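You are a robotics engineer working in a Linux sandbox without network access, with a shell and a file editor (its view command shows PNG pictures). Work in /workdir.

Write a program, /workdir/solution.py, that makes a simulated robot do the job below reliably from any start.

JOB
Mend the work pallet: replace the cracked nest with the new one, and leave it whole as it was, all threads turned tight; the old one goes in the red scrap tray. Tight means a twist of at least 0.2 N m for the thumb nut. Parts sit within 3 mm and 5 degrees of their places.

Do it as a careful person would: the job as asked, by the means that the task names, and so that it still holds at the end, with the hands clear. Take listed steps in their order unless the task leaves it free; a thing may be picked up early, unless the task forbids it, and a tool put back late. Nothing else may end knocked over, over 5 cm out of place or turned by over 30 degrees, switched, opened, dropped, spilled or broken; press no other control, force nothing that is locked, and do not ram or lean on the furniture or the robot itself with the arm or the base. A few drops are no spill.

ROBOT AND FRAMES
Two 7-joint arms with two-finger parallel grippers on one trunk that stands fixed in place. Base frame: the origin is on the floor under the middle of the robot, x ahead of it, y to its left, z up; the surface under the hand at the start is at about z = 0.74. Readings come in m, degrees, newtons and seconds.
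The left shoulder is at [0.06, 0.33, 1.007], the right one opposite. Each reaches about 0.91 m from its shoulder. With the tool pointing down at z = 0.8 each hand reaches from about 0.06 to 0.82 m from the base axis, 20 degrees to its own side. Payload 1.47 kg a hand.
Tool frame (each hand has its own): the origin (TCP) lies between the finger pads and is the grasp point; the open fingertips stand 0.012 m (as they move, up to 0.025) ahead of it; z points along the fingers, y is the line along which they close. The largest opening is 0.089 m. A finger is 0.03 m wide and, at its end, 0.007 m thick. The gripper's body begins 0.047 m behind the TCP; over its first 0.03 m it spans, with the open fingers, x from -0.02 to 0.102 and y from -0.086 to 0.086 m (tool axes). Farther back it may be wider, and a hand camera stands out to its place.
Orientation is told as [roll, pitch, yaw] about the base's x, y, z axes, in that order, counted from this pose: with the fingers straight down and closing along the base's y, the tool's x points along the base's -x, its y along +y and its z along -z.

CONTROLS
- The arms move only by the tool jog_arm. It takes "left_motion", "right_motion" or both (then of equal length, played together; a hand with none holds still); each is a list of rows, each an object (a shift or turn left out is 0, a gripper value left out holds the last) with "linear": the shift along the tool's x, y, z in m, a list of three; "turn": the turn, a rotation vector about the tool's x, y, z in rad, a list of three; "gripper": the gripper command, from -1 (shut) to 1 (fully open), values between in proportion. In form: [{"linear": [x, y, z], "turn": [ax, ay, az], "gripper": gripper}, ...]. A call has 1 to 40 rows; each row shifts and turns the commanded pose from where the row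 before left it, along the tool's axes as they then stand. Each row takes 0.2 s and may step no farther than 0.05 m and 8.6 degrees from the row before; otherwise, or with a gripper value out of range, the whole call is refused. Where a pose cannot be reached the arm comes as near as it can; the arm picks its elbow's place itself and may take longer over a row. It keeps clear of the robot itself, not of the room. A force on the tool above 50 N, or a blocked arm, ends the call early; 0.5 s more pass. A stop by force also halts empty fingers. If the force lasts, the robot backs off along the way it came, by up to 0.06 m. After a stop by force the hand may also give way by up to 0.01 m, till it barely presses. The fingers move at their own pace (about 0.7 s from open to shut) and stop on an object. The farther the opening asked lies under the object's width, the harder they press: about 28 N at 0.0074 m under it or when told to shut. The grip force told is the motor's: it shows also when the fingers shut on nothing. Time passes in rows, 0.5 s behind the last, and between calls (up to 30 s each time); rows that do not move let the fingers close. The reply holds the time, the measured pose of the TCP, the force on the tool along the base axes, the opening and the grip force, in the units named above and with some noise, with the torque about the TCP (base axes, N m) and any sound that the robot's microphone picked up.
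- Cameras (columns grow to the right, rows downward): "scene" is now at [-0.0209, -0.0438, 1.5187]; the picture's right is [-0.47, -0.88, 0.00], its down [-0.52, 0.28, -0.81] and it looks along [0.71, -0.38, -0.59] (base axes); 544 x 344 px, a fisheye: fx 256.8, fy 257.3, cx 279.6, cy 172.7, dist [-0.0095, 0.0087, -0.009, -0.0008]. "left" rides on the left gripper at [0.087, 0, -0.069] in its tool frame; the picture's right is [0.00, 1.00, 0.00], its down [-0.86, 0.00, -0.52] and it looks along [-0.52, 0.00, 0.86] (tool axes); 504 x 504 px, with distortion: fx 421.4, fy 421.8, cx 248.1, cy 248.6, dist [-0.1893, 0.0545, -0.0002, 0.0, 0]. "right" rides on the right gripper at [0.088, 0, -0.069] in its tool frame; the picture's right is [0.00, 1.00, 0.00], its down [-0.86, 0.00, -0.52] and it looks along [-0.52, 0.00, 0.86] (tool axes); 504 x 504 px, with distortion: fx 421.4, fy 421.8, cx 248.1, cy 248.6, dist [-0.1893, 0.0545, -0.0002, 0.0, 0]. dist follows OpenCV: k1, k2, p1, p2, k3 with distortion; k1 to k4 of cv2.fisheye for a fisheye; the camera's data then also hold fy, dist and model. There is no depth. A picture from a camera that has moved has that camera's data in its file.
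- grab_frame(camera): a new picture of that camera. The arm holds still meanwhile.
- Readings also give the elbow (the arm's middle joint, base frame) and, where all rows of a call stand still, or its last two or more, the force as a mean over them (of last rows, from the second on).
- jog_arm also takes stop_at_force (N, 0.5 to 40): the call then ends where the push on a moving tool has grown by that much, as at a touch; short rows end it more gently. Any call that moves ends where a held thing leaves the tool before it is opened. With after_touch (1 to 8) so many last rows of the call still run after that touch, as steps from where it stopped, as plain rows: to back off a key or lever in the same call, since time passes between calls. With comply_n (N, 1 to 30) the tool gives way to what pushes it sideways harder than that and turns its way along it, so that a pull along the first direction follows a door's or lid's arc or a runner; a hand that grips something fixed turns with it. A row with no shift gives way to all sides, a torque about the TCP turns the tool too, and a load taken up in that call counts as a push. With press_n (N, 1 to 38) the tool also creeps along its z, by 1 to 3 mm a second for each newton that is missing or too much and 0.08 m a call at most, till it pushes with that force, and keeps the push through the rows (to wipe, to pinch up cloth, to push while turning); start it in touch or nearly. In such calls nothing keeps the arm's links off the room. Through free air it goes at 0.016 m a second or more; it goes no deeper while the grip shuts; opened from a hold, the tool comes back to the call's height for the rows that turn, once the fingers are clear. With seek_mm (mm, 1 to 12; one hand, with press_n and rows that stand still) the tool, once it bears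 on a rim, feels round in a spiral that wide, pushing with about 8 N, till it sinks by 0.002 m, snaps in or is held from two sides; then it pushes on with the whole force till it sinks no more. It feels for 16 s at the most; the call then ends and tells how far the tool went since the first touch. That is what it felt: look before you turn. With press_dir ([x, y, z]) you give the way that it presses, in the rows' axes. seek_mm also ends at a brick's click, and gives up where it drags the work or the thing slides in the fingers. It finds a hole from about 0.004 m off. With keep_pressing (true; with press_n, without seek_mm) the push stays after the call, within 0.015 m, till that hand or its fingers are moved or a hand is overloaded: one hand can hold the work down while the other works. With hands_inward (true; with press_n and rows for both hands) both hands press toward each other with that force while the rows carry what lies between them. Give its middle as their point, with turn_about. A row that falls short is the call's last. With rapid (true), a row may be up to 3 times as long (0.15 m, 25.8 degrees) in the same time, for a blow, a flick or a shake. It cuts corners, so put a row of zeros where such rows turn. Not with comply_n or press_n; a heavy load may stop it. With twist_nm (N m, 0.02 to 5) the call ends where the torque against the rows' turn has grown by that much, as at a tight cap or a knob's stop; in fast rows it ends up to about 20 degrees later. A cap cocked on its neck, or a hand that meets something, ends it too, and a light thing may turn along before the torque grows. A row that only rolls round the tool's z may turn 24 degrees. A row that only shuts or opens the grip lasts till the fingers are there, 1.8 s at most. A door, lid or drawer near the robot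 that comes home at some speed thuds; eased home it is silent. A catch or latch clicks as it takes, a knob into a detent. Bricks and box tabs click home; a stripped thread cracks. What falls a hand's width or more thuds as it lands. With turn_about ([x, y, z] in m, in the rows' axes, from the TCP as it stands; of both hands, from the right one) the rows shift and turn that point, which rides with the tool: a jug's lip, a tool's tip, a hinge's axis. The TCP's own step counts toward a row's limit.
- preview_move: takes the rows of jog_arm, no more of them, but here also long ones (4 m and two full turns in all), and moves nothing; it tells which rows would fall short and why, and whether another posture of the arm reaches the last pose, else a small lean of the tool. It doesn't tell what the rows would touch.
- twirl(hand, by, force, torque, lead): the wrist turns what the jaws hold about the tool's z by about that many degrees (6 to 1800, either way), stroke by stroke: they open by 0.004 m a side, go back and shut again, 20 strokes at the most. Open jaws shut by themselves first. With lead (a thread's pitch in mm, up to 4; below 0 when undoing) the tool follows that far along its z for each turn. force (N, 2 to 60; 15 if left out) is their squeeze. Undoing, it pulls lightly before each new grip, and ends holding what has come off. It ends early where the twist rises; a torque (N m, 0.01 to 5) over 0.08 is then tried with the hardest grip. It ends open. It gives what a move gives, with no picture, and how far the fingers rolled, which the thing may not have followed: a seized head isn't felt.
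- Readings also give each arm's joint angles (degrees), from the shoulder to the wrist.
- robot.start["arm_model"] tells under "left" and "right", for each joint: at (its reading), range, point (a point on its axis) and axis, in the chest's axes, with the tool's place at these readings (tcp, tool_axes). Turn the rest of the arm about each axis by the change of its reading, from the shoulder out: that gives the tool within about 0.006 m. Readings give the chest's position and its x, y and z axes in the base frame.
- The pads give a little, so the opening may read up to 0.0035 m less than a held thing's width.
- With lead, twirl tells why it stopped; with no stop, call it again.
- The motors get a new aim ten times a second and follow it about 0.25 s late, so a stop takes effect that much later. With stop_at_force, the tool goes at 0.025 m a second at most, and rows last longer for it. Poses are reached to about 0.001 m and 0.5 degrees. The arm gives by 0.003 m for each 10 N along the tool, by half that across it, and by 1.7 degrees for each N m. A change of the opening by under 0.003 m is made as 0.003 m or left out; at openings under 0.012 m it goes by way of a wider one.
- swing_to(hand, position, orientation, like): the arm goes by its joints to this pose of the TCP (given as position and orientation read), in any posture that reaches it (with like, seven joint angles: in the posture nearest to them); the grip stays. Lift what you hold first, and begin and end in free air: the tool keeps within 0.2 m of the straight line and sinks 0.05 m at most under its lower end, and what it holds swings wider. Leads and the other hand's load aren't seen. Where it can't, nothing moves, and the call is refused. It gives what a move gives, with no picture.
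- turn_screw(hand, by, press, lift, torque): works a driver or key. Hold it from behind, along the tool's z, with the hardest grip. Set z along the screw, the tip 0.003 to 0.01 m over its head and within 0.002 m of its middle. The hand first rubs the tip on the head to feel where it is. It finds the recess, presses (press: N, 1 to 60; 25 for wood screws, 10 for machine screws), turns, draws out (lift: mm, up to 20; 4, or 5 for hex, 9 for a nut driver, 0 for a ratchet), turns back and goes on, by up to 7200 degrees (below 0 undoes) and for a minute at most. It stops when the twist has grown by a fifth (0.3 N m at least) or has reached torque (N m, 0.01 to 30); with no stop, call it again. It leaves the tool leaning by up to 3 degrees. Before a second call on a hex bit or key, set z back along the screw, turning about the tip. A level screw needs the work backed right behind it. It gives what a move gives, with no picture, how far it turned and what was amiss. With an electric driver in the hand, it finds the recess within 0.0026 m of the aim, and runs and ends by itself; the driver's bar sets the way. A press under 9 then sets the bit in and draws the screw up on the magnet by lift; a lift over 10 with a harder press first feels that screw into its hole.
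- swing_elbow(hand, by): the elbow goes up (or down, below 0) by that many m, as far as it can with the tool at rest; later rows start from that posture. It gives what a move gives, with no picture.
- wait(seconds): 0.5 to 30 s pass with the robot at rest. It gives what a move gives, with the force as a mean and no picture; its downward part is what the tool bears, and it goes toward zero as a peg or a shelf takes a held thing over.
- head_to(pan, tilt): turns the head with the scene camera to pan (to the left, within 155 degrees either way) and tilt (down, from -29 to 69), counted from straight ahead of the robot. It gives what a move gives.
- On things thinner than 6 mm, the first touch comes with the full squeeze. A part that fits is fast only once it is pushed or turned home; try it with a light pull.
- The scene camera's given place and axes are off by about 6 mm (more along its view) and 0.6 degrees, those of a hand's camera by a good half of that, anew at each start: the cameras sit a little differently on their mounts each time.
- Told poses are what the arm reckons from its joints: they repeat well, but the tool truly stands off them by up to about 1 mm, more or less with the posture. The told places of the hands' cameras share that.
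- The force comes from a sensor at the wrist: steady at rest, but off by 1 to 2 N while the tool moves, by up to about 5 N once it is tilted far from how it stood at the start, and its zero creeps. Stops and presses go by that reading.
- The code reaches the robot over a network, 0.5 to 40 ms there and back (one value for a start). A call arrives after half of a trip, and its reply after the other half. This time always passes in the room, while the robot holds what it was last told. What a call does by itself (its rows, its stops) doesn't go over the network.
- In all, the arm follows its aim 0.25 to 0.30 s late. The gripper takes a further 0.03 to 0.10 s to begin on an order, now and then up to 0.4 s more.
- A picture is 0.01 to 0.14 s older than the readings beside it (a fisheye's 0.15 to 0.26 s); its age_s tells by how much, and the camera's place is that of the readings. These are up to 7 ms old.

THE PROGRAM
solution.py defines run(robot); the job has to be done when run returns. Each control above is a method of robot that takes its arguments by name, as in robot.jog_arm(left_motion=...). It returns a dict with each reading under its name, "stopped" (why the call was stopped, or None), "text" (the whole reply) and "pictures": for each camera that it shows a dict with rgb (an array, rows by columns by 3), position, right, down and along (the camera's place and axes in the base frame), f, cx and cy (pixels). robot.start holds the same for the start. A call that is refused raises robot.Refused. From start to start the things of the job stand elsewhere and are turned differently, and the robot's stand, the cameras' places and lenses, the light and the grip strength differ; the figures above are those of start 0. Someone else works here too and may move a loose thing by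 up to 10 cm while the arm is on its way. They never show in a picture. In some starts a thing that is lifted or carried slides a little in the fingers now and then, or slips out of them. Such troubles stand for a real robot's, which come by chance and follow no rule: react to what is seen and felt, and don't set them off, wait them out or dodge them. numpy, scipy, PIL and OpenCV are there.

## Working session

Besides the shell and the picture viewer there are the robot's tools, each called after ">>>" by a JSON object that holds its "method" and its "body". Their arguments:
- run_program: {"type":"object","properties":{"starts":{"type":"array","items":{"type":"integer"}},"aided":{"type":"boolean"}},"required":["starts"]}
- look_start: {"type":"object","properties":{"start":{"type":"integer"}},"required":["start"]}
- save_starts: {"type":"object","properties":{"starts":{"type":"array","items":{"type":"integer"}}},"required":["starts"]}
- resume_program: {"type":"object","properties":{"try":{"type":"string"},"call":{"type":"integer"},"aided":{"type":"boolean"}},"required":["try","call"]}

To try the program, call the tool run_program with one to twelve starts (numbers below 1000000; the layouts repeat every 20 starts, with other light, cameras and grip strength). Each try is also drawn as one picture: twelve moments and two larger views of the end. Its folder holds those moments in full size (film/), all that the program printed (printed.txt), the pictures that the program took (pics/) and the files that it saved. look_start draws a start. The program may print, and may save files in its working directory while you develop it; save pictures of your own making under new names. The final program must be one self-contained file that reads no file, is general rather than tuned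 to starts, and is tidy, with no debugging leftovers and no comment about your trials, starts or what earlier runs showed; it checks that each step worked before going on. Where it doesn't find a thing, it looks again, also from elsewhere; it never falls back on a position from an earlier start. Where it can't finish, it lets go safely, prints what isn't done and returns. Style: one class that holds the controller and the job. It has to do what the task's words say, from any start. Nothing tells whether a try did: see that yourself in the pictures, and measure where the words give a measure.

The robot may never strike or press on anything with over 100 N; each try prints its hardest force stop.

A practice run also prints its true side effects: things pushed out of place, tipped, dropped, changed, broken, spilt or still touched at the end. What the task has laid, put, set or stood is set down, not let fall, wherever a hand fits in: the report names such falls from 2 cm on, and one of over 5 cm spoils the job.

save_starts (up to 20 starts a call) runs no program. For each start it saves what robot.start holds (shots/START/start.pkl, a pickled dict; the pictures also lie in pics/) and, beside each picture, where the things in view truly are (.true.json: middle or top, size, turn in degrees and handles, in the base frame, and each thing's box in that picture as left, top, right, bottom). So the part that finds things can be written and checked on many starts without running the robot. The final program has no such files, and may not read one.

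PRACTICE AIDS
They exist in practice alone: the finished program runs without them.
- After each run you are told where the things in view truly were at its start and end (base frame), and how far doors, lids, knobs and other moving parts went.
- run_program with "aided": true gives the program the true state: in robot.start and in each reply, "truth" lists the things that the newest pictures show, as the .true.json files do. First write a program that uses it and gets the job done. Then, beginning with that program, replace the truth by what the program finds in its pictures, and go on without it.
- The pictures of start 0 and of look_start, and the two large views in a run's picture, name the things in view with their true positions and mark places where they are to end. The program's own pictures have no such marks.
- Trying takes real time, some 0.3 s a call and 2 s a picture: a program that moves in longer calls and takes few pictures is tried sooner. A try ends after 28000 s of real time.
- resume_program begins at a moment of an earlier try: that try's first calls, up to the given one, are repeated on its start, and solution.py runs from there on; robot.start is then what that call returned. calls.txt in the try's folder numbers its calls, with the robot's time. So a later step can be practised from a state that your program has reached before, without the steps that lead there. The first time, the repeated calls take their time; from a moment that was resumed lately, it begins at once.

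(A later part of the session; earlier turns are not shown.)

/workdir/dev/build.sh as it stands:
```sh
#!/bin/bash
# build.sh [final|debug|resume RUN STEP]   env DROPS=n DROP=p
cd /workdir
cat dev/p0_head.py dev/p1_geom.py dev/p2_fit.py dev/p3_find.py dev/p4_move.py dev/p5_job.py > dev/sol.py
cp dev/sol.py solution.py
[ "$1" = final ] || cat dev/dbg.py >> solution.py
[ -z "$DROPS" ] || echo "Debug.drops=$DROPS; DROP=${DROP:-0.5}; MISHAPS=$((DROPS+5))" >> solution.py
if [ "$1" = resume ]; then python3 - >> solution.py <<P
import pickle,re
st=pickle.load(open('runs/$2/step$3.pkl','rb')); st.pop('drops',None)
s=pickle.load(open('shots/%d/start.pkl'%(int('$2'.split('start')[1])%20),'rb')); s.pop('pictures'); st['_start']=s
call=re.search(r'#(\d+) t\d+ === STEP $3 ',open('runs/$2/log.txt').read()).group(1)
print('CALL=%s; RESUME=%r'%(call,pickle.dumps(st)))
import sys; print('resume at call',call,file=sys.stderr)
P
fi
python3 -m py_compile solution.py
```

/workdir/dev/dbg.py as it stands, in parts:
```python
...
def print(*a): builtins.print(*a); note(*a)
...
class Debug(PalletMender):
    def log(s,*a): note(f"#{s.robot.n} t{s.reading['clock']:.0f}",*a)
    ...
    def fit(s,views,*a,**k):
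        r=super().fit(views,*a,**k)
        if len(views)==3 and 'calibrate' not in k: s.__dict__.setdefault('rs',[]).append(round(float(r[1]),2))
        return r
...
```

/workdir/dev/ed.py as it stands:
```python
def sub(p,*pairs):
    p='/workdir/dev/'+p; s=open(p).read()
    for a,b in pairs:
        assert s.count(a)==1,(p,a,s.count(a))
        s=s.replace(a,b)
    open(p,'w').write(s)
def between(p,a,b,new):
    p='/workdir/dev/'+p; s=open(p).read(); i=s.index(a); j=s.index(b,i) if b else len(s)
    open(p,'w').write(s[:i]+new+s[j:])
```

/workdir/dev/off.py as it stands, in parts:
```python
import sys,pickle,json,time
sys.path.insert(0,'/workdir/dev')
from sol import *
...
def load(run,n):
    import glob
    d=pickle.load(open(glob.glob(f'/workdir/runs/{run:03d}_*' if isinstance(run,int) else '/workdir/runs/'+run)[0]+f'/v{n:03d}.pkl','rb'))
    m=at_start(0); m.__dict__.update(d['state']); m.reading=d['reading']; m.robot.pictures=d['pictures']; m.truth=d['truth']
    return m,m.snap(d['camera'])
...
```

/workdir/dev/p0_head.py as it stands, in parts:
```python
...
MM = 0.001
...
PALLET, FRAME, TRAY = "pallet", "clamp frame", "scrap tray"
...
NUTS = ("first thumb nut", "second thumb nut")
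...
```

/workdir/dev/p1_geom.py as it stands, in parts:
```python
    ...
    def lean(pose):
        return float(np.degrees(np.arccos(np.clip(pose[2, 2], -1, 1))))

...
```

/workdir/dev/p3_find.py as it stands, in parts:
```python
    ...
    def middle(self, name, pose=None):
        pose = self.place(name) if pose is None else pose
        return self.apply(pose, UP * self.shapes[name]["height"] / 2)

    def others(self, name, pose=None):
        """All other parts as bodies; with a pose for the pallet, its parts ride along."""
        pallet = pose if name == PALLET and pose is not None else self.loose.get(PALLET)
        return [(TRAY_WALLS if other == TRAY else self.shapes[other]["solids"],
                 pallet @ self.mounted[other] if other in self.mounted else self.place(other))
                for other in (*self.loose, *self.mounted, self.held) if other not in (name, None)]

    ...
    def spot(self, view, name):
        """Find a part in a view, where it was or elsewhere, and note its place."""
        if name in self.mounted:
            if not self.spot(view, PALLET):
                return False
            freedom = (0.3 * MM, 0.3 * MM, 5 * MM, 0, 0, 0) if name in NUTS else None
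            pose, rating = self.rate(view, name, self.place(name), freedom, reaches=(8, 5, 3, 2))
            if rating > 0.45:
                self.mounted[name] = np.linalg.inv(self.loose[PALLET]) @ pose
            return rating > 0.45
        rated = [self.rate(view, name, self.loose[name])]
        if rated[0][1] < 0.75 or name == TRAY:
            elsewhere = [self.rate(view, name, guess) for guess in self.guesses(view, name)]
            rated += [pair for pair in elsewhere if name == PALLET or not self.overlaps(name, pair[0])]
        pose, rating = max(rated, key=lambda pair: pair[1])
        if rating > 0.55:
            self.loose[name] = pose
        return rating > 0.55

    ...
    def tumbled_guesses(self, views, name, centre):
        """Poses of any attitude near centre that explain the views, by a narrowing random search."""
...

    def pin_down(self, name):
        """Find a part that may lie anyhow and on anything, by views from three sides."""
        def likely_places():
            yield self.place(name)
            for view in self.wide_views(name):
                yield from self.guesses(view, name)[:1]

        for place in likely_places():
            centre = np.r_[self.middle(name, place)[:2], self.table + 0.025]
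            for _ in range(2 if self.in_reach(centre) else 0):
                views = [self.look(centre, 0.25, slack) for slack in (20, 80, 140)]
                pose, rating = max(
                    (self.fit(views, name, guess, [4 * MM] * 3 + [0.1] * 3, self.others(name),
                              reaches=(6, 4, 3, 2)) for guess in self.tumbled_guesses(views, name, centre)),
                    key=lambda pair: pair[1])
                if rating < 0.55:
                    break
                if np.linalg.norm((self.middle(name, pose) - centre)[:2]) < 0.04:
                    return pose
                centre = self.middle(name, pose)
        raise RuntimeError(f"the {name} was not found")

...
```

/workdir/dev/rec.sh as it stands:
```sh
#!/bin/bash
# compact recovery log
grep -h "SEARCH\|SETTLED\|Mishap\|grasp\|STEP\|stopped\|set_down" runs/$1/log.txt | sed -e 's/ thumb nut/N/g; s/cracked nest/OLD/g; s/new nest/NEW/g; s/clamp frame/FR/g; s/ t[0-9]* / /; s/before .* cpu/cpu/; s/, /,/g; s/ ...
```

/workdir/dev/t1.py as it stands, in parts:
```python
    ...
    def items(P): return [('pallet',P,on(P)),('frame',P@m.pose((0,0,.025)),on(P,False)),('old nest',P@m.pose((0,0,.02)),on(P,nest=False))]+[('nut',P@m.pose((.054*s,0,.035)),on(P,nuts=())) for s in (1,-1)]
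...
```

View /workdir/pics/m.png

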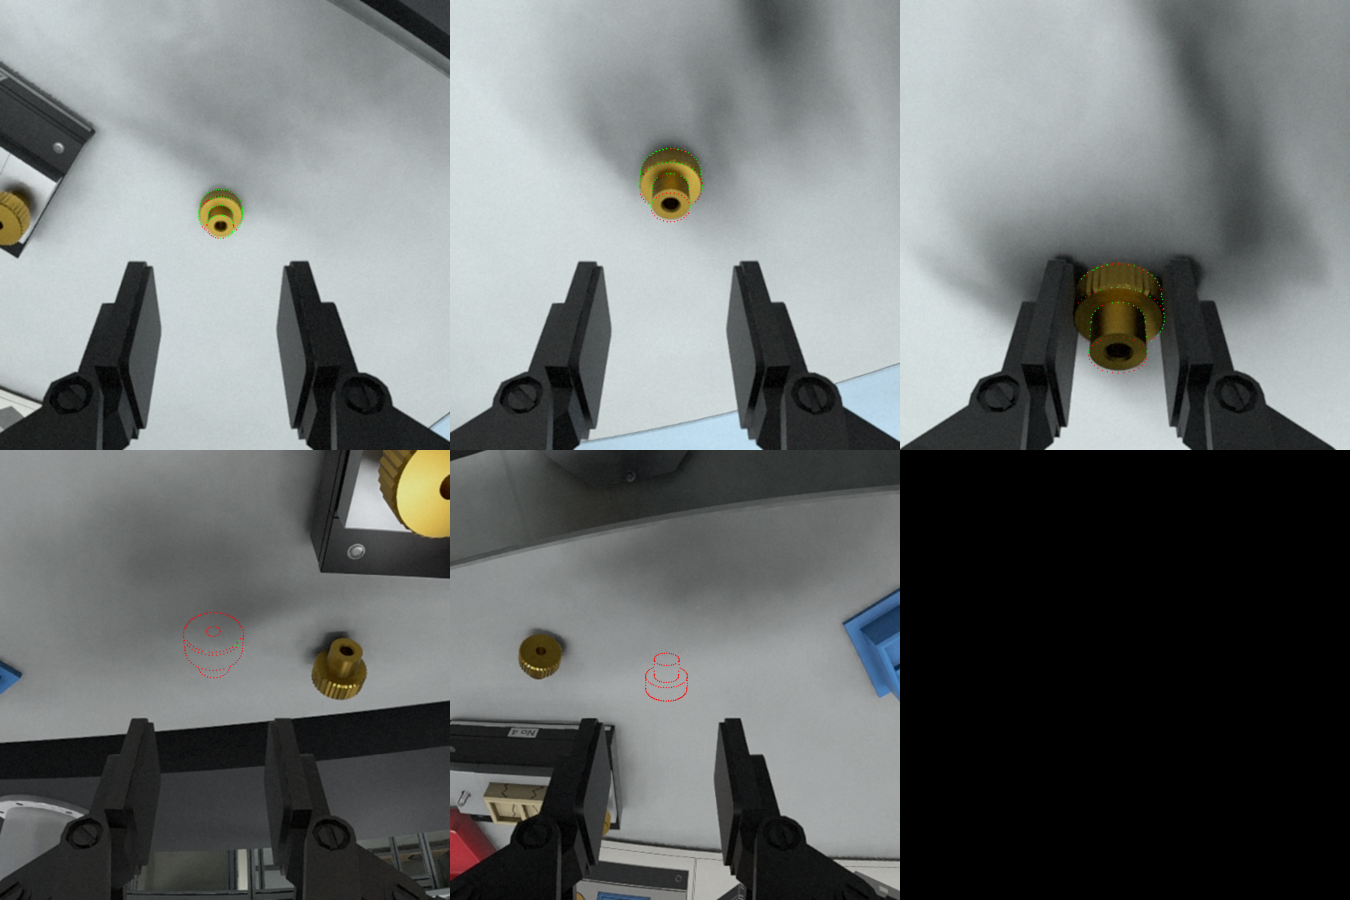

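```bash
cd /workdir; for s in 35 38; do echo == $s; grep -B5 "firs.* slipped\|clearly" runs/020_start$s/log.txt | cut -c1-190; done; dev/rec.sh 020_start38 | grep -A22 "STEP 7" | tail -32 | grep -v SEARCH; grep -h "set_down True.* 58" runs/020*/log.txt
```

```text
== 35
#110 t196 spot first thumb nut True [0.87] [296.8, 141.7, 747.4][0.0, -65.1, 40.9] [([0.469, 0.034], 0.775, -132.0, 0), ([0.288, 0.135], 0.729, 107.0, 65)]
#110 t196   grasp [ 41. -20.   0.] 0.028 crowd 10 strain -16 [-12.7, 0.0, 31.7][180.0, 45.1, 180.0]
#115 t201 took first thumb nut [0.94, 0.94] [-13.8, -1.1, 32.5][-179.6, 45.1, -179.9] bias [0.0, -0.0, 0.2][0.0, 0.0, 0.0] w 0.0272 27.2
#117 t205 held first thumb nut [1.0] [-27.7, -1.5, 47.8][-179.6, 38.7, -179.9] [([0.469, 0.034], 0.775, -132.0, 0), ([0.345, 0.08], 0.739, 148.0, 10)]
  #118 jog_arm stopped in row 3 (left hand): the held thing left the tool; the commanded pose is now the measured one {}
Mishap: the first thumb nut slipped out of the fingers.
--
#138 t234   grasp [272. -10.   0.] 0.028 crowd 55 strain 21 [-23.6, 0.0, 29.5][180.0, 54.3, 180.0]
#141 t241 spot first thumb nut True [0.85] [406.5, 62.3, 747.6][0.0, -64.3, -87.8] [([0.469, 0.034], 0.775, -132.0, 0), ([0.406, 0.073], 0.732, -57.0, 64)]
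#141 t241   grasp [272. -10.   0.] 0.028 crowd 49 strain 4 [-23.6, 0.0, 29.5][180.0, 54.3, 180.0]
#146 t246 took first thumb nut [0.77, 0.74] [-22.4, -1.1, 28.8][179.9, 54.3, 179.7] bias [0.4, 0.3, 1.5][0.0, 0.0, 0.0] w 0.0272 27.8
#148 t250 held first thumb nut [0.06, 0.07, 0.06, 0.07, 0.07, 0.06, 0.01, 0.01, 0.01] [-22.4, -1.1, 28.8][179.9, 54.3, 179.7] [([0.469, 0.034], 0.775, -132.0, 0), ([0.347, 0.079], 0.75, -116
Mishap: the first thumb nut is not seen clearly in the fingers.
== 38
#332 t540 SETTLED first thumb nut True  [0.87, 0.86, 0.88, 0.86, 0.76, 0.6] [343.0, 270.0, 753.0] lean 1 [([0.39, 0.343], 0.74, -81.0, 0), ([0.343, 0.27], 0.74, -71.0, 0)]
#332 t540 === STEP 9 screw_on ('first thumb nut',) cpu 15.5
#335 t544 spot first thumb nut True [0.92] [343.0, 270.7, 740.3][0.0, 0.0, 70.3] [([0.39, 0.343], 0.74, -81.0, 0), ([0.343, 0.27], 0.74, -71.0, 0)]
#340 t549 took first thumb nut [0.91, 0.95] [0.5, 0.8, 37.0][179.9, -0.1, -179.9] bias [0.4, -0.0, -0.4][0.0, 0.0, 0.0] w 0.0276 27.8
  #341 jog_arm stopped in row 7 (left hand): the held thing left the tool; the commanded pose is now the measured one {}
Mishap: the first thumb nut slipped out of the fingers.
#263 === STEP 7 screw_on ('firstN',) cpu 12.8
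Mishap: the firstN was dropped.
#286 SETTLED firstN True  [0.56,0.91,0.72,0.71,0.59,0.59] [353,250,753] lean 1 [([0.39,0.343],0.74,-81,0),([0.353,0.25],0.74,-77,0)]
#286 === STEP 8 screw_on ('firstN',) cpu 13.7
Mishap: the firstN was dropped.
#309 SETTLED firstN False  [0.81,0.84,0.63,0.84,0.6,0.85] [383,196,777] lean 0 [([0.39,0.343],0.74,-81,0),([0.382,0.195],0.765,-74,0)]
#309   grasp [10.  0.  0.] 0.028 crowd 66 strain 10 [0,-0,37][180,0,120]
#312   grasp [10.  0.  0.] 0.028 crowd 66 strain 0 [-0,0,37][180,0,120]
Mishap: the firstN was dropped.
#332 SETTLED firstN True  [0.87,0.86,0.88,0.86,0.76,0.6] [343,270,753] lean 1 [([0.39,0.343],0.74,-81,0),([0.343,0.27],0.74,-71,0)]
#332 === STEP 9 screw_on ('firstN',) cpu 15.5
  #341 jog_arm stopped in row 7 (left hand): the held thing left the tool
Mishap: the firstN slipped out of the fingers.
#355 SETTLED firstN False  [0.88,0.6,0.89,0.55,0.57,0.57] [347,250,754] lean 90 [([0.39,0.343],0.74,-81,0),([0.347,0.25],0.734,-104,90)]
#355   grasp [165.  10.  -0.] 0.028 crowd 0 strain 50 [17.7,0,22.1][180,80.1,-0]
#358   grasp [165.  10.  -0.] 0.028 crowd 0 strain 46 [17.7,0,22.1][180,80.1,-0]
Mishap: the firstN was dropped.
#378 SETTLED firstN False  [0.9,0.89,0.49,0.49,0.54,0.54] [353,253,753] lean 65 [([0.39,0.343],0.74,-81,0),([0.353,0.252],0.732,-115,65)]
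#339 t565   set_down True [-81.   1.  -0.] [-16.6, 15.9, 58.1, 144.0, -26.4, 29.8, -35.0]
#164 t276   set_down True [170.  58.   0.] [54.9, 48.1, 22.4, 154.7, 60.0, -82.5, 10.1]
#184 t310   set_down True [170.  58.   0.] [128.8, 51.9, -33.9, 162.5, 58.1, -38.5, 45.2]
#205 t390   set_down True [165. -22.   0.] [7.5, 65.1, 58.6, 88.1, 140.6, -73.3, -122.0]
#420 t659   set_down True [220.  58.  -0.] [62.9, 5.9, -12.4, 166.9, -83.9, 57.2, 170.9]
```

```bash
cd /workdir; dev/rec.sh 020_start20 150| grep -v "SEARCH\|STEP"|tail -n +12 | awk '/grasp/{g=$0;next}{if(g)print g;g="";print}'|head -42; dev/rec.sh 020_start25 150| grep -v "STEP"| awk '/grasp/{g=$0;next}{if(g)print g;g="";print}'|tail -n +12|head -24
```

```text
#303   grasp [-90.  30.  -0.] 0.032 crowd 0 strain 16 [-1.1,0,35.8][-180,3.7,-179.9]
Mishap: the OLD was dropped.
#323 SETTLED OLD False  [0.57,0.52,0.61,0.52,0.54,0.44] [407,-109,733] lean 128 [([0.407,-0.105],0.74,-55,0)]
#329   grasp [-145.    0.    0.] 0.056 crowd 0 strain 39 [-0,0,32.7][180,0,-90]
#339   set_down True [-81.   1.  -0.] [-16.6,15.9,58.1,144,-26.4,29.8,-35]
#347 SETTLED OLD False  [0.73,0.68,0.5,0.42,0.49,0.26] [340,-54,753] lean 10 [([0.339,-0.051],0.74,9,0)]
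#347   grasp [ 8.  0. 10.] 0.032 crowd 27 strain 23 [0.3,-0,35.8][180,0.9,-0]
#360   set_down True [9. 1. 0.] [-5.5,11.8,48.4,144.1,-17.2,29.5,-131.6]
#368 SETTLED OLD False  [0.54,0.56,0.53,0.48,0.53,0.52] [344,-52,749] lean 21 [([0.338,-0.051],0.74,9,0)]
#368   grasp [  6.   0. -10.] 0.032 crowd 46 strain 18 [5.3,0,37.5][180,18.2,-0]
#384   set_down True [ 9.  0. -0.] [-73.7,-15.6,121.4,143.4,26.3,31.4,-163.5]
#392 SETTLED OLD False  [0.69,0.47,0.55,0.56,0.51,0.52] [339,-55,750] lean 12 [([0.339,-0.051],0.74,9,0)]
#392   grasp [-81.   0.   0.] 0.056 crowd 23 strain 1 [3.6,0,32.3][167.9,0,-90]
#408   set_down True [ 9.  0. -0.] [-77.6,-13.8,124.9,143.8,23.1,30.5,-161.4]
#416 SETTLED OLD False  [0.74,0.55,0.58,0.37,0.52,0.55] [340,-55,751] lean 12 [([0.339,-0.051],0.74,9,0)]
#416   grasp [-81.   0.  -1.] 0.056 crowd 19 strain 4 [3.4,0,32.4][-168.5,0,90]
#432   set_down True [ 9.  0. -0.] [-79.7,-13.1,127,144,21.3,30.1,-159.7]
Mishap: the OLD does not stand upright.
#447 SETTLED OLD False  [0.51,0.55,0.53,0.49,0.43,0.56] [341,-60,745] lean 62 [([0.338,-0.05],0.74,9,0)]
#447   grasp [-261.    0.  -14.] 0.056 crowd 673 strain 32 [-23.9,-0,23.8][-118.6,-0,-90]
#463   set_down True [ 9.  0. -0.] [23.6,8.2,20.7,144.2,-5.9,28.8,-140]
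#471 SETTLED OLD False  [0.47,0.39,0.55,0.49,0.55,0.34] [338,-52,739] lean 75 [([0.339,-0.051],0.74,9,0)]
#471   grasp [-77. -20.   4.] 0.056 crowd 726 strain 2 [-22.9,-0.4,25.5][125.1,-0.3,91.4]
#487   set_down True [9. 0. 0.] [12.5,8.8,31.3,144.6,-9,28.5,-137.8]
#495 SETTLED OLD True  [0.54,0.99,0.48,0.49,0.34,0.54] [339,-53,755] lean 0 [([0.338,-0.051],0.74,9,0)]
#511   set_down True [-21.   1.  -0.] [-14.8,16.9,20.6,131.4,-10.3,33.8,-145.5]
#523   grasp [80.  0.  0.] 0.056 crowd 0 strain 0 [0,0,32.7][180,0,90]
  #561 jog_arm stopped in row 6 (left hand): the held thing left the tool
Mishap: the firstN slipped out of the fingers.
#575 SETTLED firstN False  [0.9,0.91,0.91,0.52,0.6,0.51] [404,-3,753] lean 66 [([0.437,0.072],0.74,-68,0),([0.404,-0.002],0.732,60,65)]
#578   grasp [156. -10.   0.] 0.028 crowd 0 strain 53 [-14.9,-0,29.2][180,55.6,180]
#588   set_down False [159.  50.  -0.] [76.2,11.8,-21.1,149.6,-133.9,32.4,165.8]
#593   set_down True [99. 50. -0.] [-36.6,62,63.1,135,-155.1,7.9,74.6]
#601 SETTLED firstN True  [0.7,0.72,0.89,0.59,0.53,0.52] [342,-43,752] lean 1 [([0.437,0.072],0.74,-68,0),([0.342,-0.043],0.74,-6,0)]
Mishap: the left hand did not get to [ 0.464 -0.077  0.844].
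#642 SETTLED firstN True mounted [0.88,0.88,0.59,0.6,0.86,0.87] [464,-78,793] lean 0 [([0.437,0.072],0.74,-68,0),([0.464,-0.077],0.781,-6,0)]
  #688 jog_arm stopped in row 18 (left hand): the torque grew by the amount asked
  #776 jog_arm stopped in row 3 (left hand): the torque grew by the amount asked
Mishap: the fingers did not close squarely on the NEW.
#276 SEARCH 'NEW' [272,274,276] [0.491,0.0366,0.7668] cpu 0.1
#284 SEARCH 'NEW' [280,282,284] [0.5049,0.0328,0.7668] cpu 0.1
#284 SETTLED NEW False  [0.63,0.37,0.43,0.55,0.46,0.4] [496,28,759] lean 140 [([0.49,0.033],0.76,70,4)]
#289   grasp [145.   0.  15.] 0.056 crowd 1116 strain 73 [-10.3,-0,4.7][37.3,-0,90]
Mishap: the fingers met something on the way to the NEW.
#304 SEARCH 'NEW' [300,302,304] [0.4983,0.0214,0.7668] cpu 0.1
#304 SETTLED NEW False  [0.5,0.37,0.84,0.4,0.49,0.42] [491,35,756] lean 175 [([0.49,0.033],0.76,69,4)]
#304   grasp [249. -20.   3.] 0.048 crowd 540 strain 45 [-1,-0,14.9][-0.2,-24.7,-179.1]
Mishap: the NEW was not found.
#348 SEARCH 'NEW' [344,346,348] [0.4906,0.0346,0.7668] cpu 0.2
#348 SETTLED NEW False  [0.41,0.68,0.63,0.41,0.4,0.43] [491,34,756] lean 173 [([0.49,0.033],0.76,69,4)]
#348   grasp [249. -20.   5.] 0.048 crowd 542 strain 47 [-1,-0,14.8][-0.3,-24.4,-178.2]
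Mishap: the NEW was not found.
#392 SEARCH 'NEW' [388,390,392] [0.4915,0.0341,0.7668] cpu 0.1
#392 SETTLED NEW False  [0.56,0.3,0.49,0.52,0.34,0.42] [497,27,759] lean 137 [([0.49,0.033],0.76,69,4)]
#397   grasp [144.   0.  16.] 0.056 crowd 1117 strain 74 [-11,-0,5.3][-40.5,0,-90]
Mishap: the fingers met something on the way to the NEW.
#412 SEARCH 'NEW' [408,410,412] [0.4989,0.0226,0.7668] cpu 0.1
#412 SETTLED NEW False  [0.47,0.37,0.64,0,0.52,0.41] [490,34,757] lean 172 [([0.49,0.032],0.76,69,4)]
#417   grasp [251. -20.  -3.] 0.048 crowd 540 strain 58 [-1.1,0,14.9][0.2,-27.3,178.8]
Mishap: the fingers met something on the way to the NEW.
#432 SEARCH 'NEW' [428,430,432] [0.4898,0.0337,0.7668] cpu 0.1
#440 SEARCH 'NEW' [436,438,440] [0.5045,0.0324,0.7668] cpu 0.1
```

```bash
cd /workdir; cat > dev/t8.py <<'E'
# offline test of the 6-DoF search on all logged SEARCH cases
from off import *
import glob,re,ast
from multiprocessing import Pool
def cases():
    out=[]
    for f in sorted(glob.glob('/workdir/runs/0[2-9]*/log.txt')):
        for l in open(f):
            g=re.search(r"SEARCH '(.*)' (\[.*?\]) (\[.*?\])",l)
            if g: out.append((f.split('/')[-2],g.group(1),ast.literal_eval(g.group(2)),np.array(ast.literal_eval(g.group(3)))))
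    return out
def get(c):
    views=[]
    for n in c[2]: m,v=load(c[0],n); views.append(v)
    key='thumb' if c[1] in NUTS else c[1]
    T=[o for o in m.truth if key in o['name'] and 'centre' in o]
    T=min(T,key=lambda o:np.linalg.norm(np.array(o['centre'][:2])-c[3][:2])) if T else None
    return m,views,T
def one(c):
    cv2.setNumThreads(1)
    m,views,T=get(c); t=time.time()
    pose,rating=m.fit_tumbled(views,c[1],c[3]); t=time.time()-t
    if T is None: return c,None,rating,0,0,0,0,t
    off=np.linalg.norm(np.array(T['centre'][:2])-c[3][:2]); lean=m.lean(pose); tl=T['tilt']
    if c[1]==FRAME: lean=min(lean,180-lean); tl=min(tl,180-tl)
    return c,off,rating,np.linalg.norm(m.middle(c[1],pose)-T['centre']),lean,tl,(m.middle(c[1],pose)-T['centre'])[2],t
if __name__=='__main__':
    C=[c for c in cases() if len(sys.argv)<2 or sys.argv[1] in c[1]]
    with Pool(8) as p: R=p.map(one,C)
    good={}
    for i,(c,off,r,e,l,tl,dz,t) in enumerate(R):
        ok=off is not None and e<0.0045 and abs(l-tl)<(4 if c[1] in NUTS else 2.1)
        if ok: good.setdefault(c[1][-4:],[]).append((r,dz*1000,abs(l-tl),t))
        if (ok and r<0.62 and off<0.04) or (not ok and (r>0.5 or (off or 1)<0.04)): print(i,c[0],c[1],c[2][0],'off',off and round(off*1000),'r %.2f e %.1f lean %.0f/%d'%(r,e*1000,l,tl),'OK' if ok else '')
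    for k,v in good.items(): v=np.array(v); print(k,len(v),'rating pct',np.percentile(v[:,0],[0,10,50]).round(2),'dz',np.percentile(v[:,1],[0,50,100]).round(1),'lean err',v[:,2].mean().round(1),'t',v[:,3].mean().round(1))
    print(len(R))
E
python3 - <<'E'
import sys; sys.path.insert(0,'/workdir/dev')
from ed import *
between('p3_find.py','''                pose, rating = max(
                    (self.fit(views''','                if rating < 0.55:','''                pose, rating = self.fit_tumbled(views, name, centre)
''')
sub('p3_find.py',('    def pin_down(','''    def fit_tumbled(self, views, name, centre):
        fits = [self.fit(views, name, guess, [4 * MM] * 3 + [0.1] * 3, self.others(name), reaches=(6, 4, 3, 2))
                for guess in self.tumbled_guesses(views, name, centre)]
        return max(fits, key=lambda pair: pair[1])

    def pin_down('''))
E
dev/build.sh debug; nproc; cd dev; export OMP_NUM_THREADS=1 OPENBLAS_NUM_THREADS=1; time python3 t8.py
```

```text
2
4 020_start20 cracked nest 276 off 5 r 0.58 e 5.7 lean 36/26 
5 020_start20 cracked nest 284 off 12 r 0.42 e 15.3 lean 44/26 
6 020_start20 cracked nest 296 off 11 r 0.42 e 5.7 lean 75/26 
7 020_start20 cracked nest 319 off 21 r 0.59 e 7.3 lean 17/0 
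8 020_start20 cracked nest 343 off 2 r 0.72 e 4.4 lean 10/0 
9 020_start20 cracked nest 364 off 1 r 0.55 e 14.0 lean 90/0 
10 020_start20 cracked nest 388 off 2 r 0.77 e 1.6 lean 10/0 
11 020_start20 cracked nest 412 off 2 r 0.66 e 16.4 lean 85/0 
14 020_start20 cracked nest 491 off 2 r 0.58 e 11.9 lean 24/0 
20 020_start21 first thumb nut 141 off 57 r 0.73 e 11.7 lean 17/180 
26 020_start22 cracked nest 211 off 8 r 0.62 e 4.0 lean 21/22 OK
28 020_start22 cracked nest 253 off 2 r 0.68 e 2.8 lean 10/0 
35 020_start23 cracked nest 218 off 34 r 0.55 e 26.3 lean 83/0 
36 020_start23 cracked nest 226 off 13 r 0.72 e 23.0 lean 175/0 
37 020_start23 cracked nest 251 off 4 r 0.52 e 20.2 lean 76/0 
38 020_start23 cracked nest 281 off 11 r 0.64 e 3.9 lean 12/0 
39 020_start23 cracked nest 305 off 2 r 0.53 e 22.1 lean 74/0 
40 020_start23 cracked nest 313 off 1 r 0.59 e 6.9 lean 13/0 
43 020_start23 cracked nest 382 off 1 r 0.72 e 2.1 lean 5/0 
44 020_start23 cracked nest 410 off 2 r 0.61 e 3.7 lean 14/0 
45 020_start23 cracked nest 435 off 20 r 0.48 e 11.3 lean 33/0 
47 020_start23 cracked nest 469 off 15 r 0.64 e 2.4 lean 9/0 
48 020_start23 cracked nest 493 off 2 r 0.81 e 23.1 lean 174/0 
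49 020_start23 cracked nest 517 off 2 r 0.63 e 1.9 lean 11/0 
50 020_start23 cracked nest 541 off 2 r 0.75 e 22.0 lean 173/0 
52 020_start23 new nest 591 off 32 r 0.53 e 9.3 lean 59/0 
61 020_start24 cracked nest 314 off 21 r 0.65 e 2.3 lean 5/0 
62 020_start24 cracked nest 322 off 2 r 0.67 e 24.7 lean 164/0 
64 020_start24 cracked nest 342 off 3 r 0.51 e 15.3 lean 36/0 
65 020_start24 cracked nest 366 off 0 r 0.53 e 16.2 lean 115/0 
70 020_start24 new nest 488 off 1 r 0.59 e 3.1 lean 8/0 
71 020_start25 second thumb nut 164 off 74 r 0.59 e 12.6 lean 132/0 
74 020_start25 new nest 272 off 4 r 0.72 e 1.3 lean 6/4 
75 020_start25 new nest 280 off 15 r 0.61 e 2.1 lean 11/4 
76 020_start25 new nest 300 off 14 r 0.55 e 2.5 lean 12/4 
77 020_start25 new nest 344 off 2 r 0.47 e 11.3 lean 80/4 
78 020_start25 new nest 388 off 2 r 0.58 e 1.9 lean 12/4 
79 020_start25 new nest 408 off 13 r 0.51 e 2.5 lean 6/4 OK
80 020_start25 new nest 428 off 2 r 0.62 e 19.1 lean 138/4 
81 020_start25 new nest 436 off 15 r 0.75 e 21.6 lean 174/4 
82 020_start25 new nest 480 off 7 r 0.57 e 21.0 lean 156/4 
83 020_start25 new nest 488 off 14 r 0.57 e 24.1 lean 162/4 
95 020_start28 cracked nest 205 off 26 r 0.66 e 22.7 lean 178/0 
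96 020_start28 cracked nest 226 off 1 r 0.86 e 1.6 lean 4/0 
98 020_start28 clamp frame 313 off 35 r 0.58 e 4.5 lean 25/28 
100 020_start28 clamp frame 357 off 70 r 0.52 e 71.6 lean 5/27 
101 020_start28 clamp frame 388 off 77 r 0.61 e 79.1 lean 69/24 
116 020_start35 new nest 383 off 15 r 0.43 e 12.7 lean 63/0 
118 020_start35 new nest 414 off 24 r 0.58 e 11.0 lean 141/0 
121 020_start36 first thumb nut 140 off 84 r 0.72 e 5.0 lean 131/180 
122 020_start36 first thumb nut 146 off 5 r 0.68 e 10.5 lean 3/180 
133 020_start38 first thumb nut 403 off 11 r 0.53 e 3.4 lean 79/90 
 nut 44 rating pct [0.82 0.84 0.9 ] dz [-0.2  0.6  2. ] lean err 0.9 t 1.8
rame 26 rating pct [0.79 0.83 0.91] dz [-0.6  0.6  1.3] lean err 0.2 t 9.4
nest 17 rating pct [0.51 0.68 0.98] dz [-0.7  0.8  1.9] lean err 0.7 t 1.8
143
real	1m22.076s
user	2m35.275s
sys	0m6.159s
```

```bash
cd /workdir/dev; wc -l p*.py dbg.py t8.py off.py; cat build.sh; cat p0_head.py p1_geom.py
```

```text
   91 p0_head.py
  141 p1_geom.py
  190 p2_fit.py
  318 p3_find.py
  203 p4_move.py
  516 p5_job.py
  109 dbg.py
   36 t8.py
   21 off.py
 1625 total
#!/bin/bash
# build.sh [final|debug|resume RUN STEP]   env DROPS=n DROP=p
cd /workdir
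cat dev/p0_head.py dev/p1_geom.py dev/p2_fit.py dev/p3_find.py dev/p4_move.py dev/p5_job.py > dev/sol.py
cp dev/sol.py solution.py
[ "$1" = final ] || cat dev/dbg.py >> solution.py
[ -z "$DROPS" ] || echo "Debug.drops=$DROPS; DROP=${DROP:-0.5}; MISHAPS=$((DROPS+5))" >> solution.py
if [ "$1" = resume ]; then python3 - >> solution.py <<P
import pickle,re
st=pickle.load(open('runs/$2/step$3.pkl','rb')); st.pop('drops',None)
s=pickle.load(open('shots/%d/start.pkl'%(int('$2'.split('start')[1])%20),'rb')); s.pop('pictures'); st['_start']=s
call=re.search(r'#(\d+) t\d+ === STEP $3 ',open('runs/$2/log.txt').read()).group(1)
print('CALL=%s; RESUME=%r'%(call,pickle.dumps(st)))
import sys; print('resume at call',call,file=sys.stderr)
P
fi
python3 -m py_compile solution.py
"""Mend the work pallet: swap the cracked nest for the new one and clamp it down again."""
import contextlib
import itertools

import cv2
import numpy as np
from scipy import ndimage
from scipy.spatial.transform import Rotation

MM = 0.001
UP = np.array([0.0, 0.0, 1.0])
FINGERS_DOWN = np.diag([-1.0, 1.0, -1.0])
COMPASS = np.array([[np.cos(angle), np.sin(angle)] for angle in np.arange(24) * np.pi / 12]).T
SIDES = {"left": 1, "right": -1}
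TABLE_HEIGHT = 0.74
FULL_OPENING = 0.089
# How far the fingertips stand ahead of the TCP at an opening, both in mm.
TIP_REACH = ([0, 28, 36, 52, 70, 89], [24.1, 25.0, 24.7, 22.6, 18.6, 12.2])
ARM_GIVE = 0.3 * MM         # along the tool, for each newton
PAD_DEPTH = 6 * MM          # from the fingertips back to where a part is pinched
SPARE_OPENING = 11 * MM
TILT_RANGE = (-22, 58)      # how far the hand may pitch close over the table
# Boxes in the tool frame that cover the gripper's body and its camera: middle and half size in mm.
HAND_BODY = [(False, np.array(centre) * MM, np.array(half) * MM)
             for centre, half in (((0, 0, -62), (20, 86, 15)), ((41, 0, -62), (61, 40, 15)),
                                  ((38, 0, -110), (80, 50, 33)))]

PALLET, FRAME, TRAY = "pallet", "clamp frame", "scrap tray"
OLD_NEST, NEW_NEST = "cracked nest", "new nest"
NUTS = ("first thumb nut", "second thumb nut")

# Drawings of the parts in mm, origin in the middle of the foot, x along the long side.
#   boxes: half length, half width, from z, to z      drums: x, radius, from z, to z
#   rects: half length, half width, z                 rings: x, y, radius, z
NEST_DRAWING = dict(boxes=[(37, 24, 0.5, 5), (28, 16, 5, 30)], rects=[(23.7, 11.6, 31)])
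NUT_DRAWING = dict(drums=[(0, 8.1, 0, 12.7), (0, 13.9, 12.7, 23.1), (0, 13.1, 22, 24)],
                   rings=[(0, 0, 3.2, 24)])
DRAWINGS = {
    PALLET: dict(boxes=[(69, 50, 0, 25)], drums=[(-54, 3, 25, 47), (54, 3, 25, 47)],
                 rings=[(x, y, 3.1, 25.5) for x in (-58, 58) for y in (-40, 40)]),
    FRAME: dict(boxes=[(68, 26, 0, 10)], rects=[(28.8, 16.8, 10)],
                rings=[(-54, 0, 3.9, 10), (54, 0, 3.9, 10)]),
    TRAY: dict(boxes=[(75, 60, 0, 30)]),
    OLD_NEST: NEST_DRAWING, NEW_NEST: NEST_DRAWING, NUTS[0]: NUT_DRAWING, NUTS[1]: NUT_DRAWING,
}
TRAY_FLOOR = 4 * MM
TRAY_WALLS = [(False, np.array(centre) * MM, np.array(half) * MM) for side in (-1, 1)
              for centre, half in (((73 * side, 0, 15), (2, 60, 15)), ((0, 58 * side, 15), (75, 2, 15)))]
# Where each part sits on the pallet (x, z), and the highest point that it is lowered past, in mm.
SEATS = {OLD_NEST: (0, 20, 25), NEW_NEST: (0, 20, 25), FRAME: (0, 25.4, 51),
         NUTS[0]: (-54, 35.4, 47), NUTS[1]: (54, 35.4, 47)}
# The ways to hold each part, the best first: the angle from its x to the fingers' closing line,
# its width there, and the fingertips' height over its foot, in mm.
NEST_HOLDS = [(90, 32, 11), (0, 56, 11), (90, 48, -3.5)]
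NUT_HOLDS = [(angle, 28, 12) for angle in (90, 60, 120, 30, 150, 0)]
HOLDS = {OLD_NEST: NEST_HOLDS, NEW_NEST: NEST_HOLDS, FRAME: [(90, 52, 1.6)],
         NUTS[0]: NUT_HOLDS, NUTS[1]: NUT_HOLDS}

PITCH = 1 * MM
THREAD_LENGTH = 6 * MM
TWIST_NEEDED = 0.2
TWIST_AIMED = 0.27
TWIST_LIMIT = 0.31
TWIST_FELT = 0.11
STROKE = 120
TRIES = 5
MISHAPS = 12


class PalletMender:
    """The controller (geometry, vision, motion) and the job itself."""

    def __init__(self, robot):
        self.robot = robot
        self.reading = dict(robot.start)
        self.shapes = {name: self.build(**drawing) for name, drawing in DRAWINGS.items()}
        self.hand = "left"
        self.aim = {hand: self.tool(hand) for hand in SIDES}
        self.mount = {hand: np.linalg.inv(self.tool(hand))
                      @ self.told_pose(robot.start["pictures"][hand]) for hand in SIDES}
        self.mount_error = {camera: np.eye(4) for camera in (*SIDES, "scene")}
        self.felt_table = {}        # hand: the table's height as that arm reckons it
        self.resting = set()        # the hands that stand aside
        self.loose = {}             # part: pose in the base frame
        self.mounted = {}           # part: pose on the pallet
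        self.done = set()           # the parts that need no more work
        self.held = None
        self.in_hand = None         # the held part's pose in the tool frame
        self.sight_bias = None      # from the held part's fitted pose to its true one
        self.free_grid = self.free_room = None

    # ---------------------------------------------------------------- geometry

    @staticmethod
    def pose(position=(0, 0, 0), rotation=None):
        matrix = np.eye(4)
        matrix[:3, 3] = position
        if rotation is not None:
            matrix[:3, :3] = rotation
        return matrix

    @staticmethod
    def spin(degrees, axis="z"):
        return Rotation.from_euler(axis, degrees, degrees=True).as_matrix()

    @staticmethod
    def attitude(yaw, pitch=0.0, roll=0.0):
        """The tool's axes; a pitch above zero lifts its camera side."""
        return Rotation.from_euler("xyz", (roll, pitch, yaw), degrees=True).as_matrix() @ FINGERS_DOWN

    @staticmethod
    def apply(pose, points):
        return np.asarray(points) @ pose[:3, :3].T + pose[:3, 3]

    @staticmethod
    def local(pose, points):
        return (np.asarray(points) - pose[:3, 3]) @ pose[:3, :3]

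    @staticmethod
    def heading(vector):
        return float(np.degrees(np.arctan2(vector[1], vector[0])))

    @staticmethod
    def wrap(angle, about=0.0, period=180.0):
        return (angle - about + period / 2) % period - period / 2 + about

    @staticmethod
    def lean(pose):
        return float(np.degrees(np.arccos(np.clip(pose[2, 2], -1, 1))))

    @staticmethod
    def difference(first, second):
        """The shift and the turn from one pose to another, in the first one's axes."""
        change = np.linalg.inv(first) @ second
        return np.r_[change[:3, 3], Rotation.from_matrix(change[:3, :3]).as_rotvec()]

    def close(self, first, second, distance, degrees):
        change = self.difference(first, second)
        return np.linalg.norm(change[:3]) < distance and np.linalg.norm(change[3:]) < np.radians(degrees)

    def nudged(self, pose, step, axes):
        """The pose shifted by step[:3] and turned by step[3:] about the frame `axes`."""
        change = self.pose(step[:3], Rotation.from_rotvec(step[3:]).as_matrix())
        return axes @ change @ np.linalg.inv(axes) @ pose

    @staticmethod
    def build(boxes=(), drums=(), rects=(), rings=()):
        """Turn a drawing into solids and into points with tangents along its edges."""
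        solids = [(False, (0, 0, (lo + hi) / 2), (x, y, (hi - lo) / 2)) for x, y, lo, hi in boxes]
        solids += [(True, (x, 0, (lo + hi) / 2), (r, r, (hi - lo) / 2)) for x, r, lo, hi in drums]
        signs = [(1, 1), (-1, 1), (-1, -1), (1, -1)]
        samples = []

        def line(a, b, drawn):
            a, b = np.array(a, float), np.array(b, float)
            length = np.linalg.norm(b - a)
            for part in np.linspace(1.5, length - 1.5, int(length // 2)) if length > 4 else ():
                samples.append([*(a + (b - a) * part / length), *((b - a) / length), drawn])

        def rect(x, y, z, drawn):
            for (a, b), (c, d) in zip(signs, signs[1:] + signs[:1]):
                line((a * x, b * y, z), (c * x, d * y, z), drawn)

        def ring(x, y, radius, z, drawn):
            for angle in np.linspace(0, 2 * np.pi, 4 * max(4, int(radius)), endpoint=False):
                c, s = np.cos(angle), np.sin(angle)
                samples.append([x + radius * c, y + radius * s, z, -s, c, 0, drawn])

        for x, y, lo, hi in boxes:
            rect(x, y, lo, False)
            rect(x, y, hi, False)
            for a, b in signs:
                line((a * x, b * y, lo), (a * x, b * y, hi), False)
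        for x, radius, lo, hi in drums:
            ring(x, 0, radius, lo, False)
            ring(x, 0, radius, hi, False)
        for item in rects:
            rect(*item, True)
        for item in rings:
            ring(*item, True)
        samples = np.array(samples)
        return dict(solids=[(drum, np.array(c) * MM, np.array(h) * MM) for drum, c, h in solids],
                    points=samples[:, :3] * MM, tangents=samples[:, 3:6], drawn=samples[:, 6] > 0,
                    height=samples[:, 2].max() * MM)

    @staticmethod
    def corners(solid):
        drum, centre, half = solid
        angles = np.radians(np.arange(0, 360, 10) if drum else np.arange(45, 360, 90))
        rim = np.stack([np.cos(angles), np.sin(angles)], 1) * (1 if drum else np.sqrt(2))
        return centre + half * np.vstack([np.c_[rim, np.full(len(rim), z)] for z in (-1, 1)])

    def gap_to(self, bodies, points):
        """The distance from each point to the nearest of the bodies (solids, pose)."""
        return np.min([np.linalg.norm(np.maximum(np.abs(self.local(pose, points) - centre) - half, 0),
                                      axis=-1) for solids, pose in bodies for _, centre, half in solids], 0)

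    def hidden(self, eye, points, bodies):
        """Which points lie behind or in one of the bodies, seen from the eye."""
        result = np.zeros(len(points), bool)
        for solids, pose in bodies:
            origin = self.local(pose, eye)
            rays = self.local(pose, points) - origin + 1e-12
            for drum, centre, half in solids:
                start, inner = origin - centre, half - 0.25 * MM
                a, b = (-inner - start) / rays, (inner - start) / rays
                enter, leave = np.minimum(a, b).max(1), np.maximum(a, b).min(1)
                if drum:
                    square = (rays[:, :2] ** 2).sum(1)
                    middle = -(rays[:, :2] @ start[:2]) / square
                    root = middle ** 2 - (start[:2] @ start[:2] - inner[0] ** 2) / square
                    root = np.sqrt(np.maximum(root, 0))
                    enter, leave = np.maximum(enter, middle - root), np.minimum(leave, middle + root)
                result |= (enter < leave) & (enter < 1) & (leave > 0)
        return result

    @staticmethod
    def tip(width):
        return float(np.interp(width / MM, *TIP_REACH)) * MM

    def finger_solids(self, width, spare=0.0):
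        """Boxes in the tool frame that cover the two fingers, drawn that much farther apart."""
        solids = []
        for wide, inner, outer, front, back in ((16, -0.7, 8.5, -1, 60), (16, 5, 17, 17, 60),
                                                (20, 2, 45, 36, 70)):
            for side in (-1, 1):
                centre = (0, side * ((width + spare) / MM + inner + outer) / 2,
                          self.tip(width) / MM - (front + back) / 2)
                half = (wide, (outer - inner) / 2, (back - front) / 2)
                solids.append((False, np.array(centre) * MM, np.array(half) * MM))
        return solids
```

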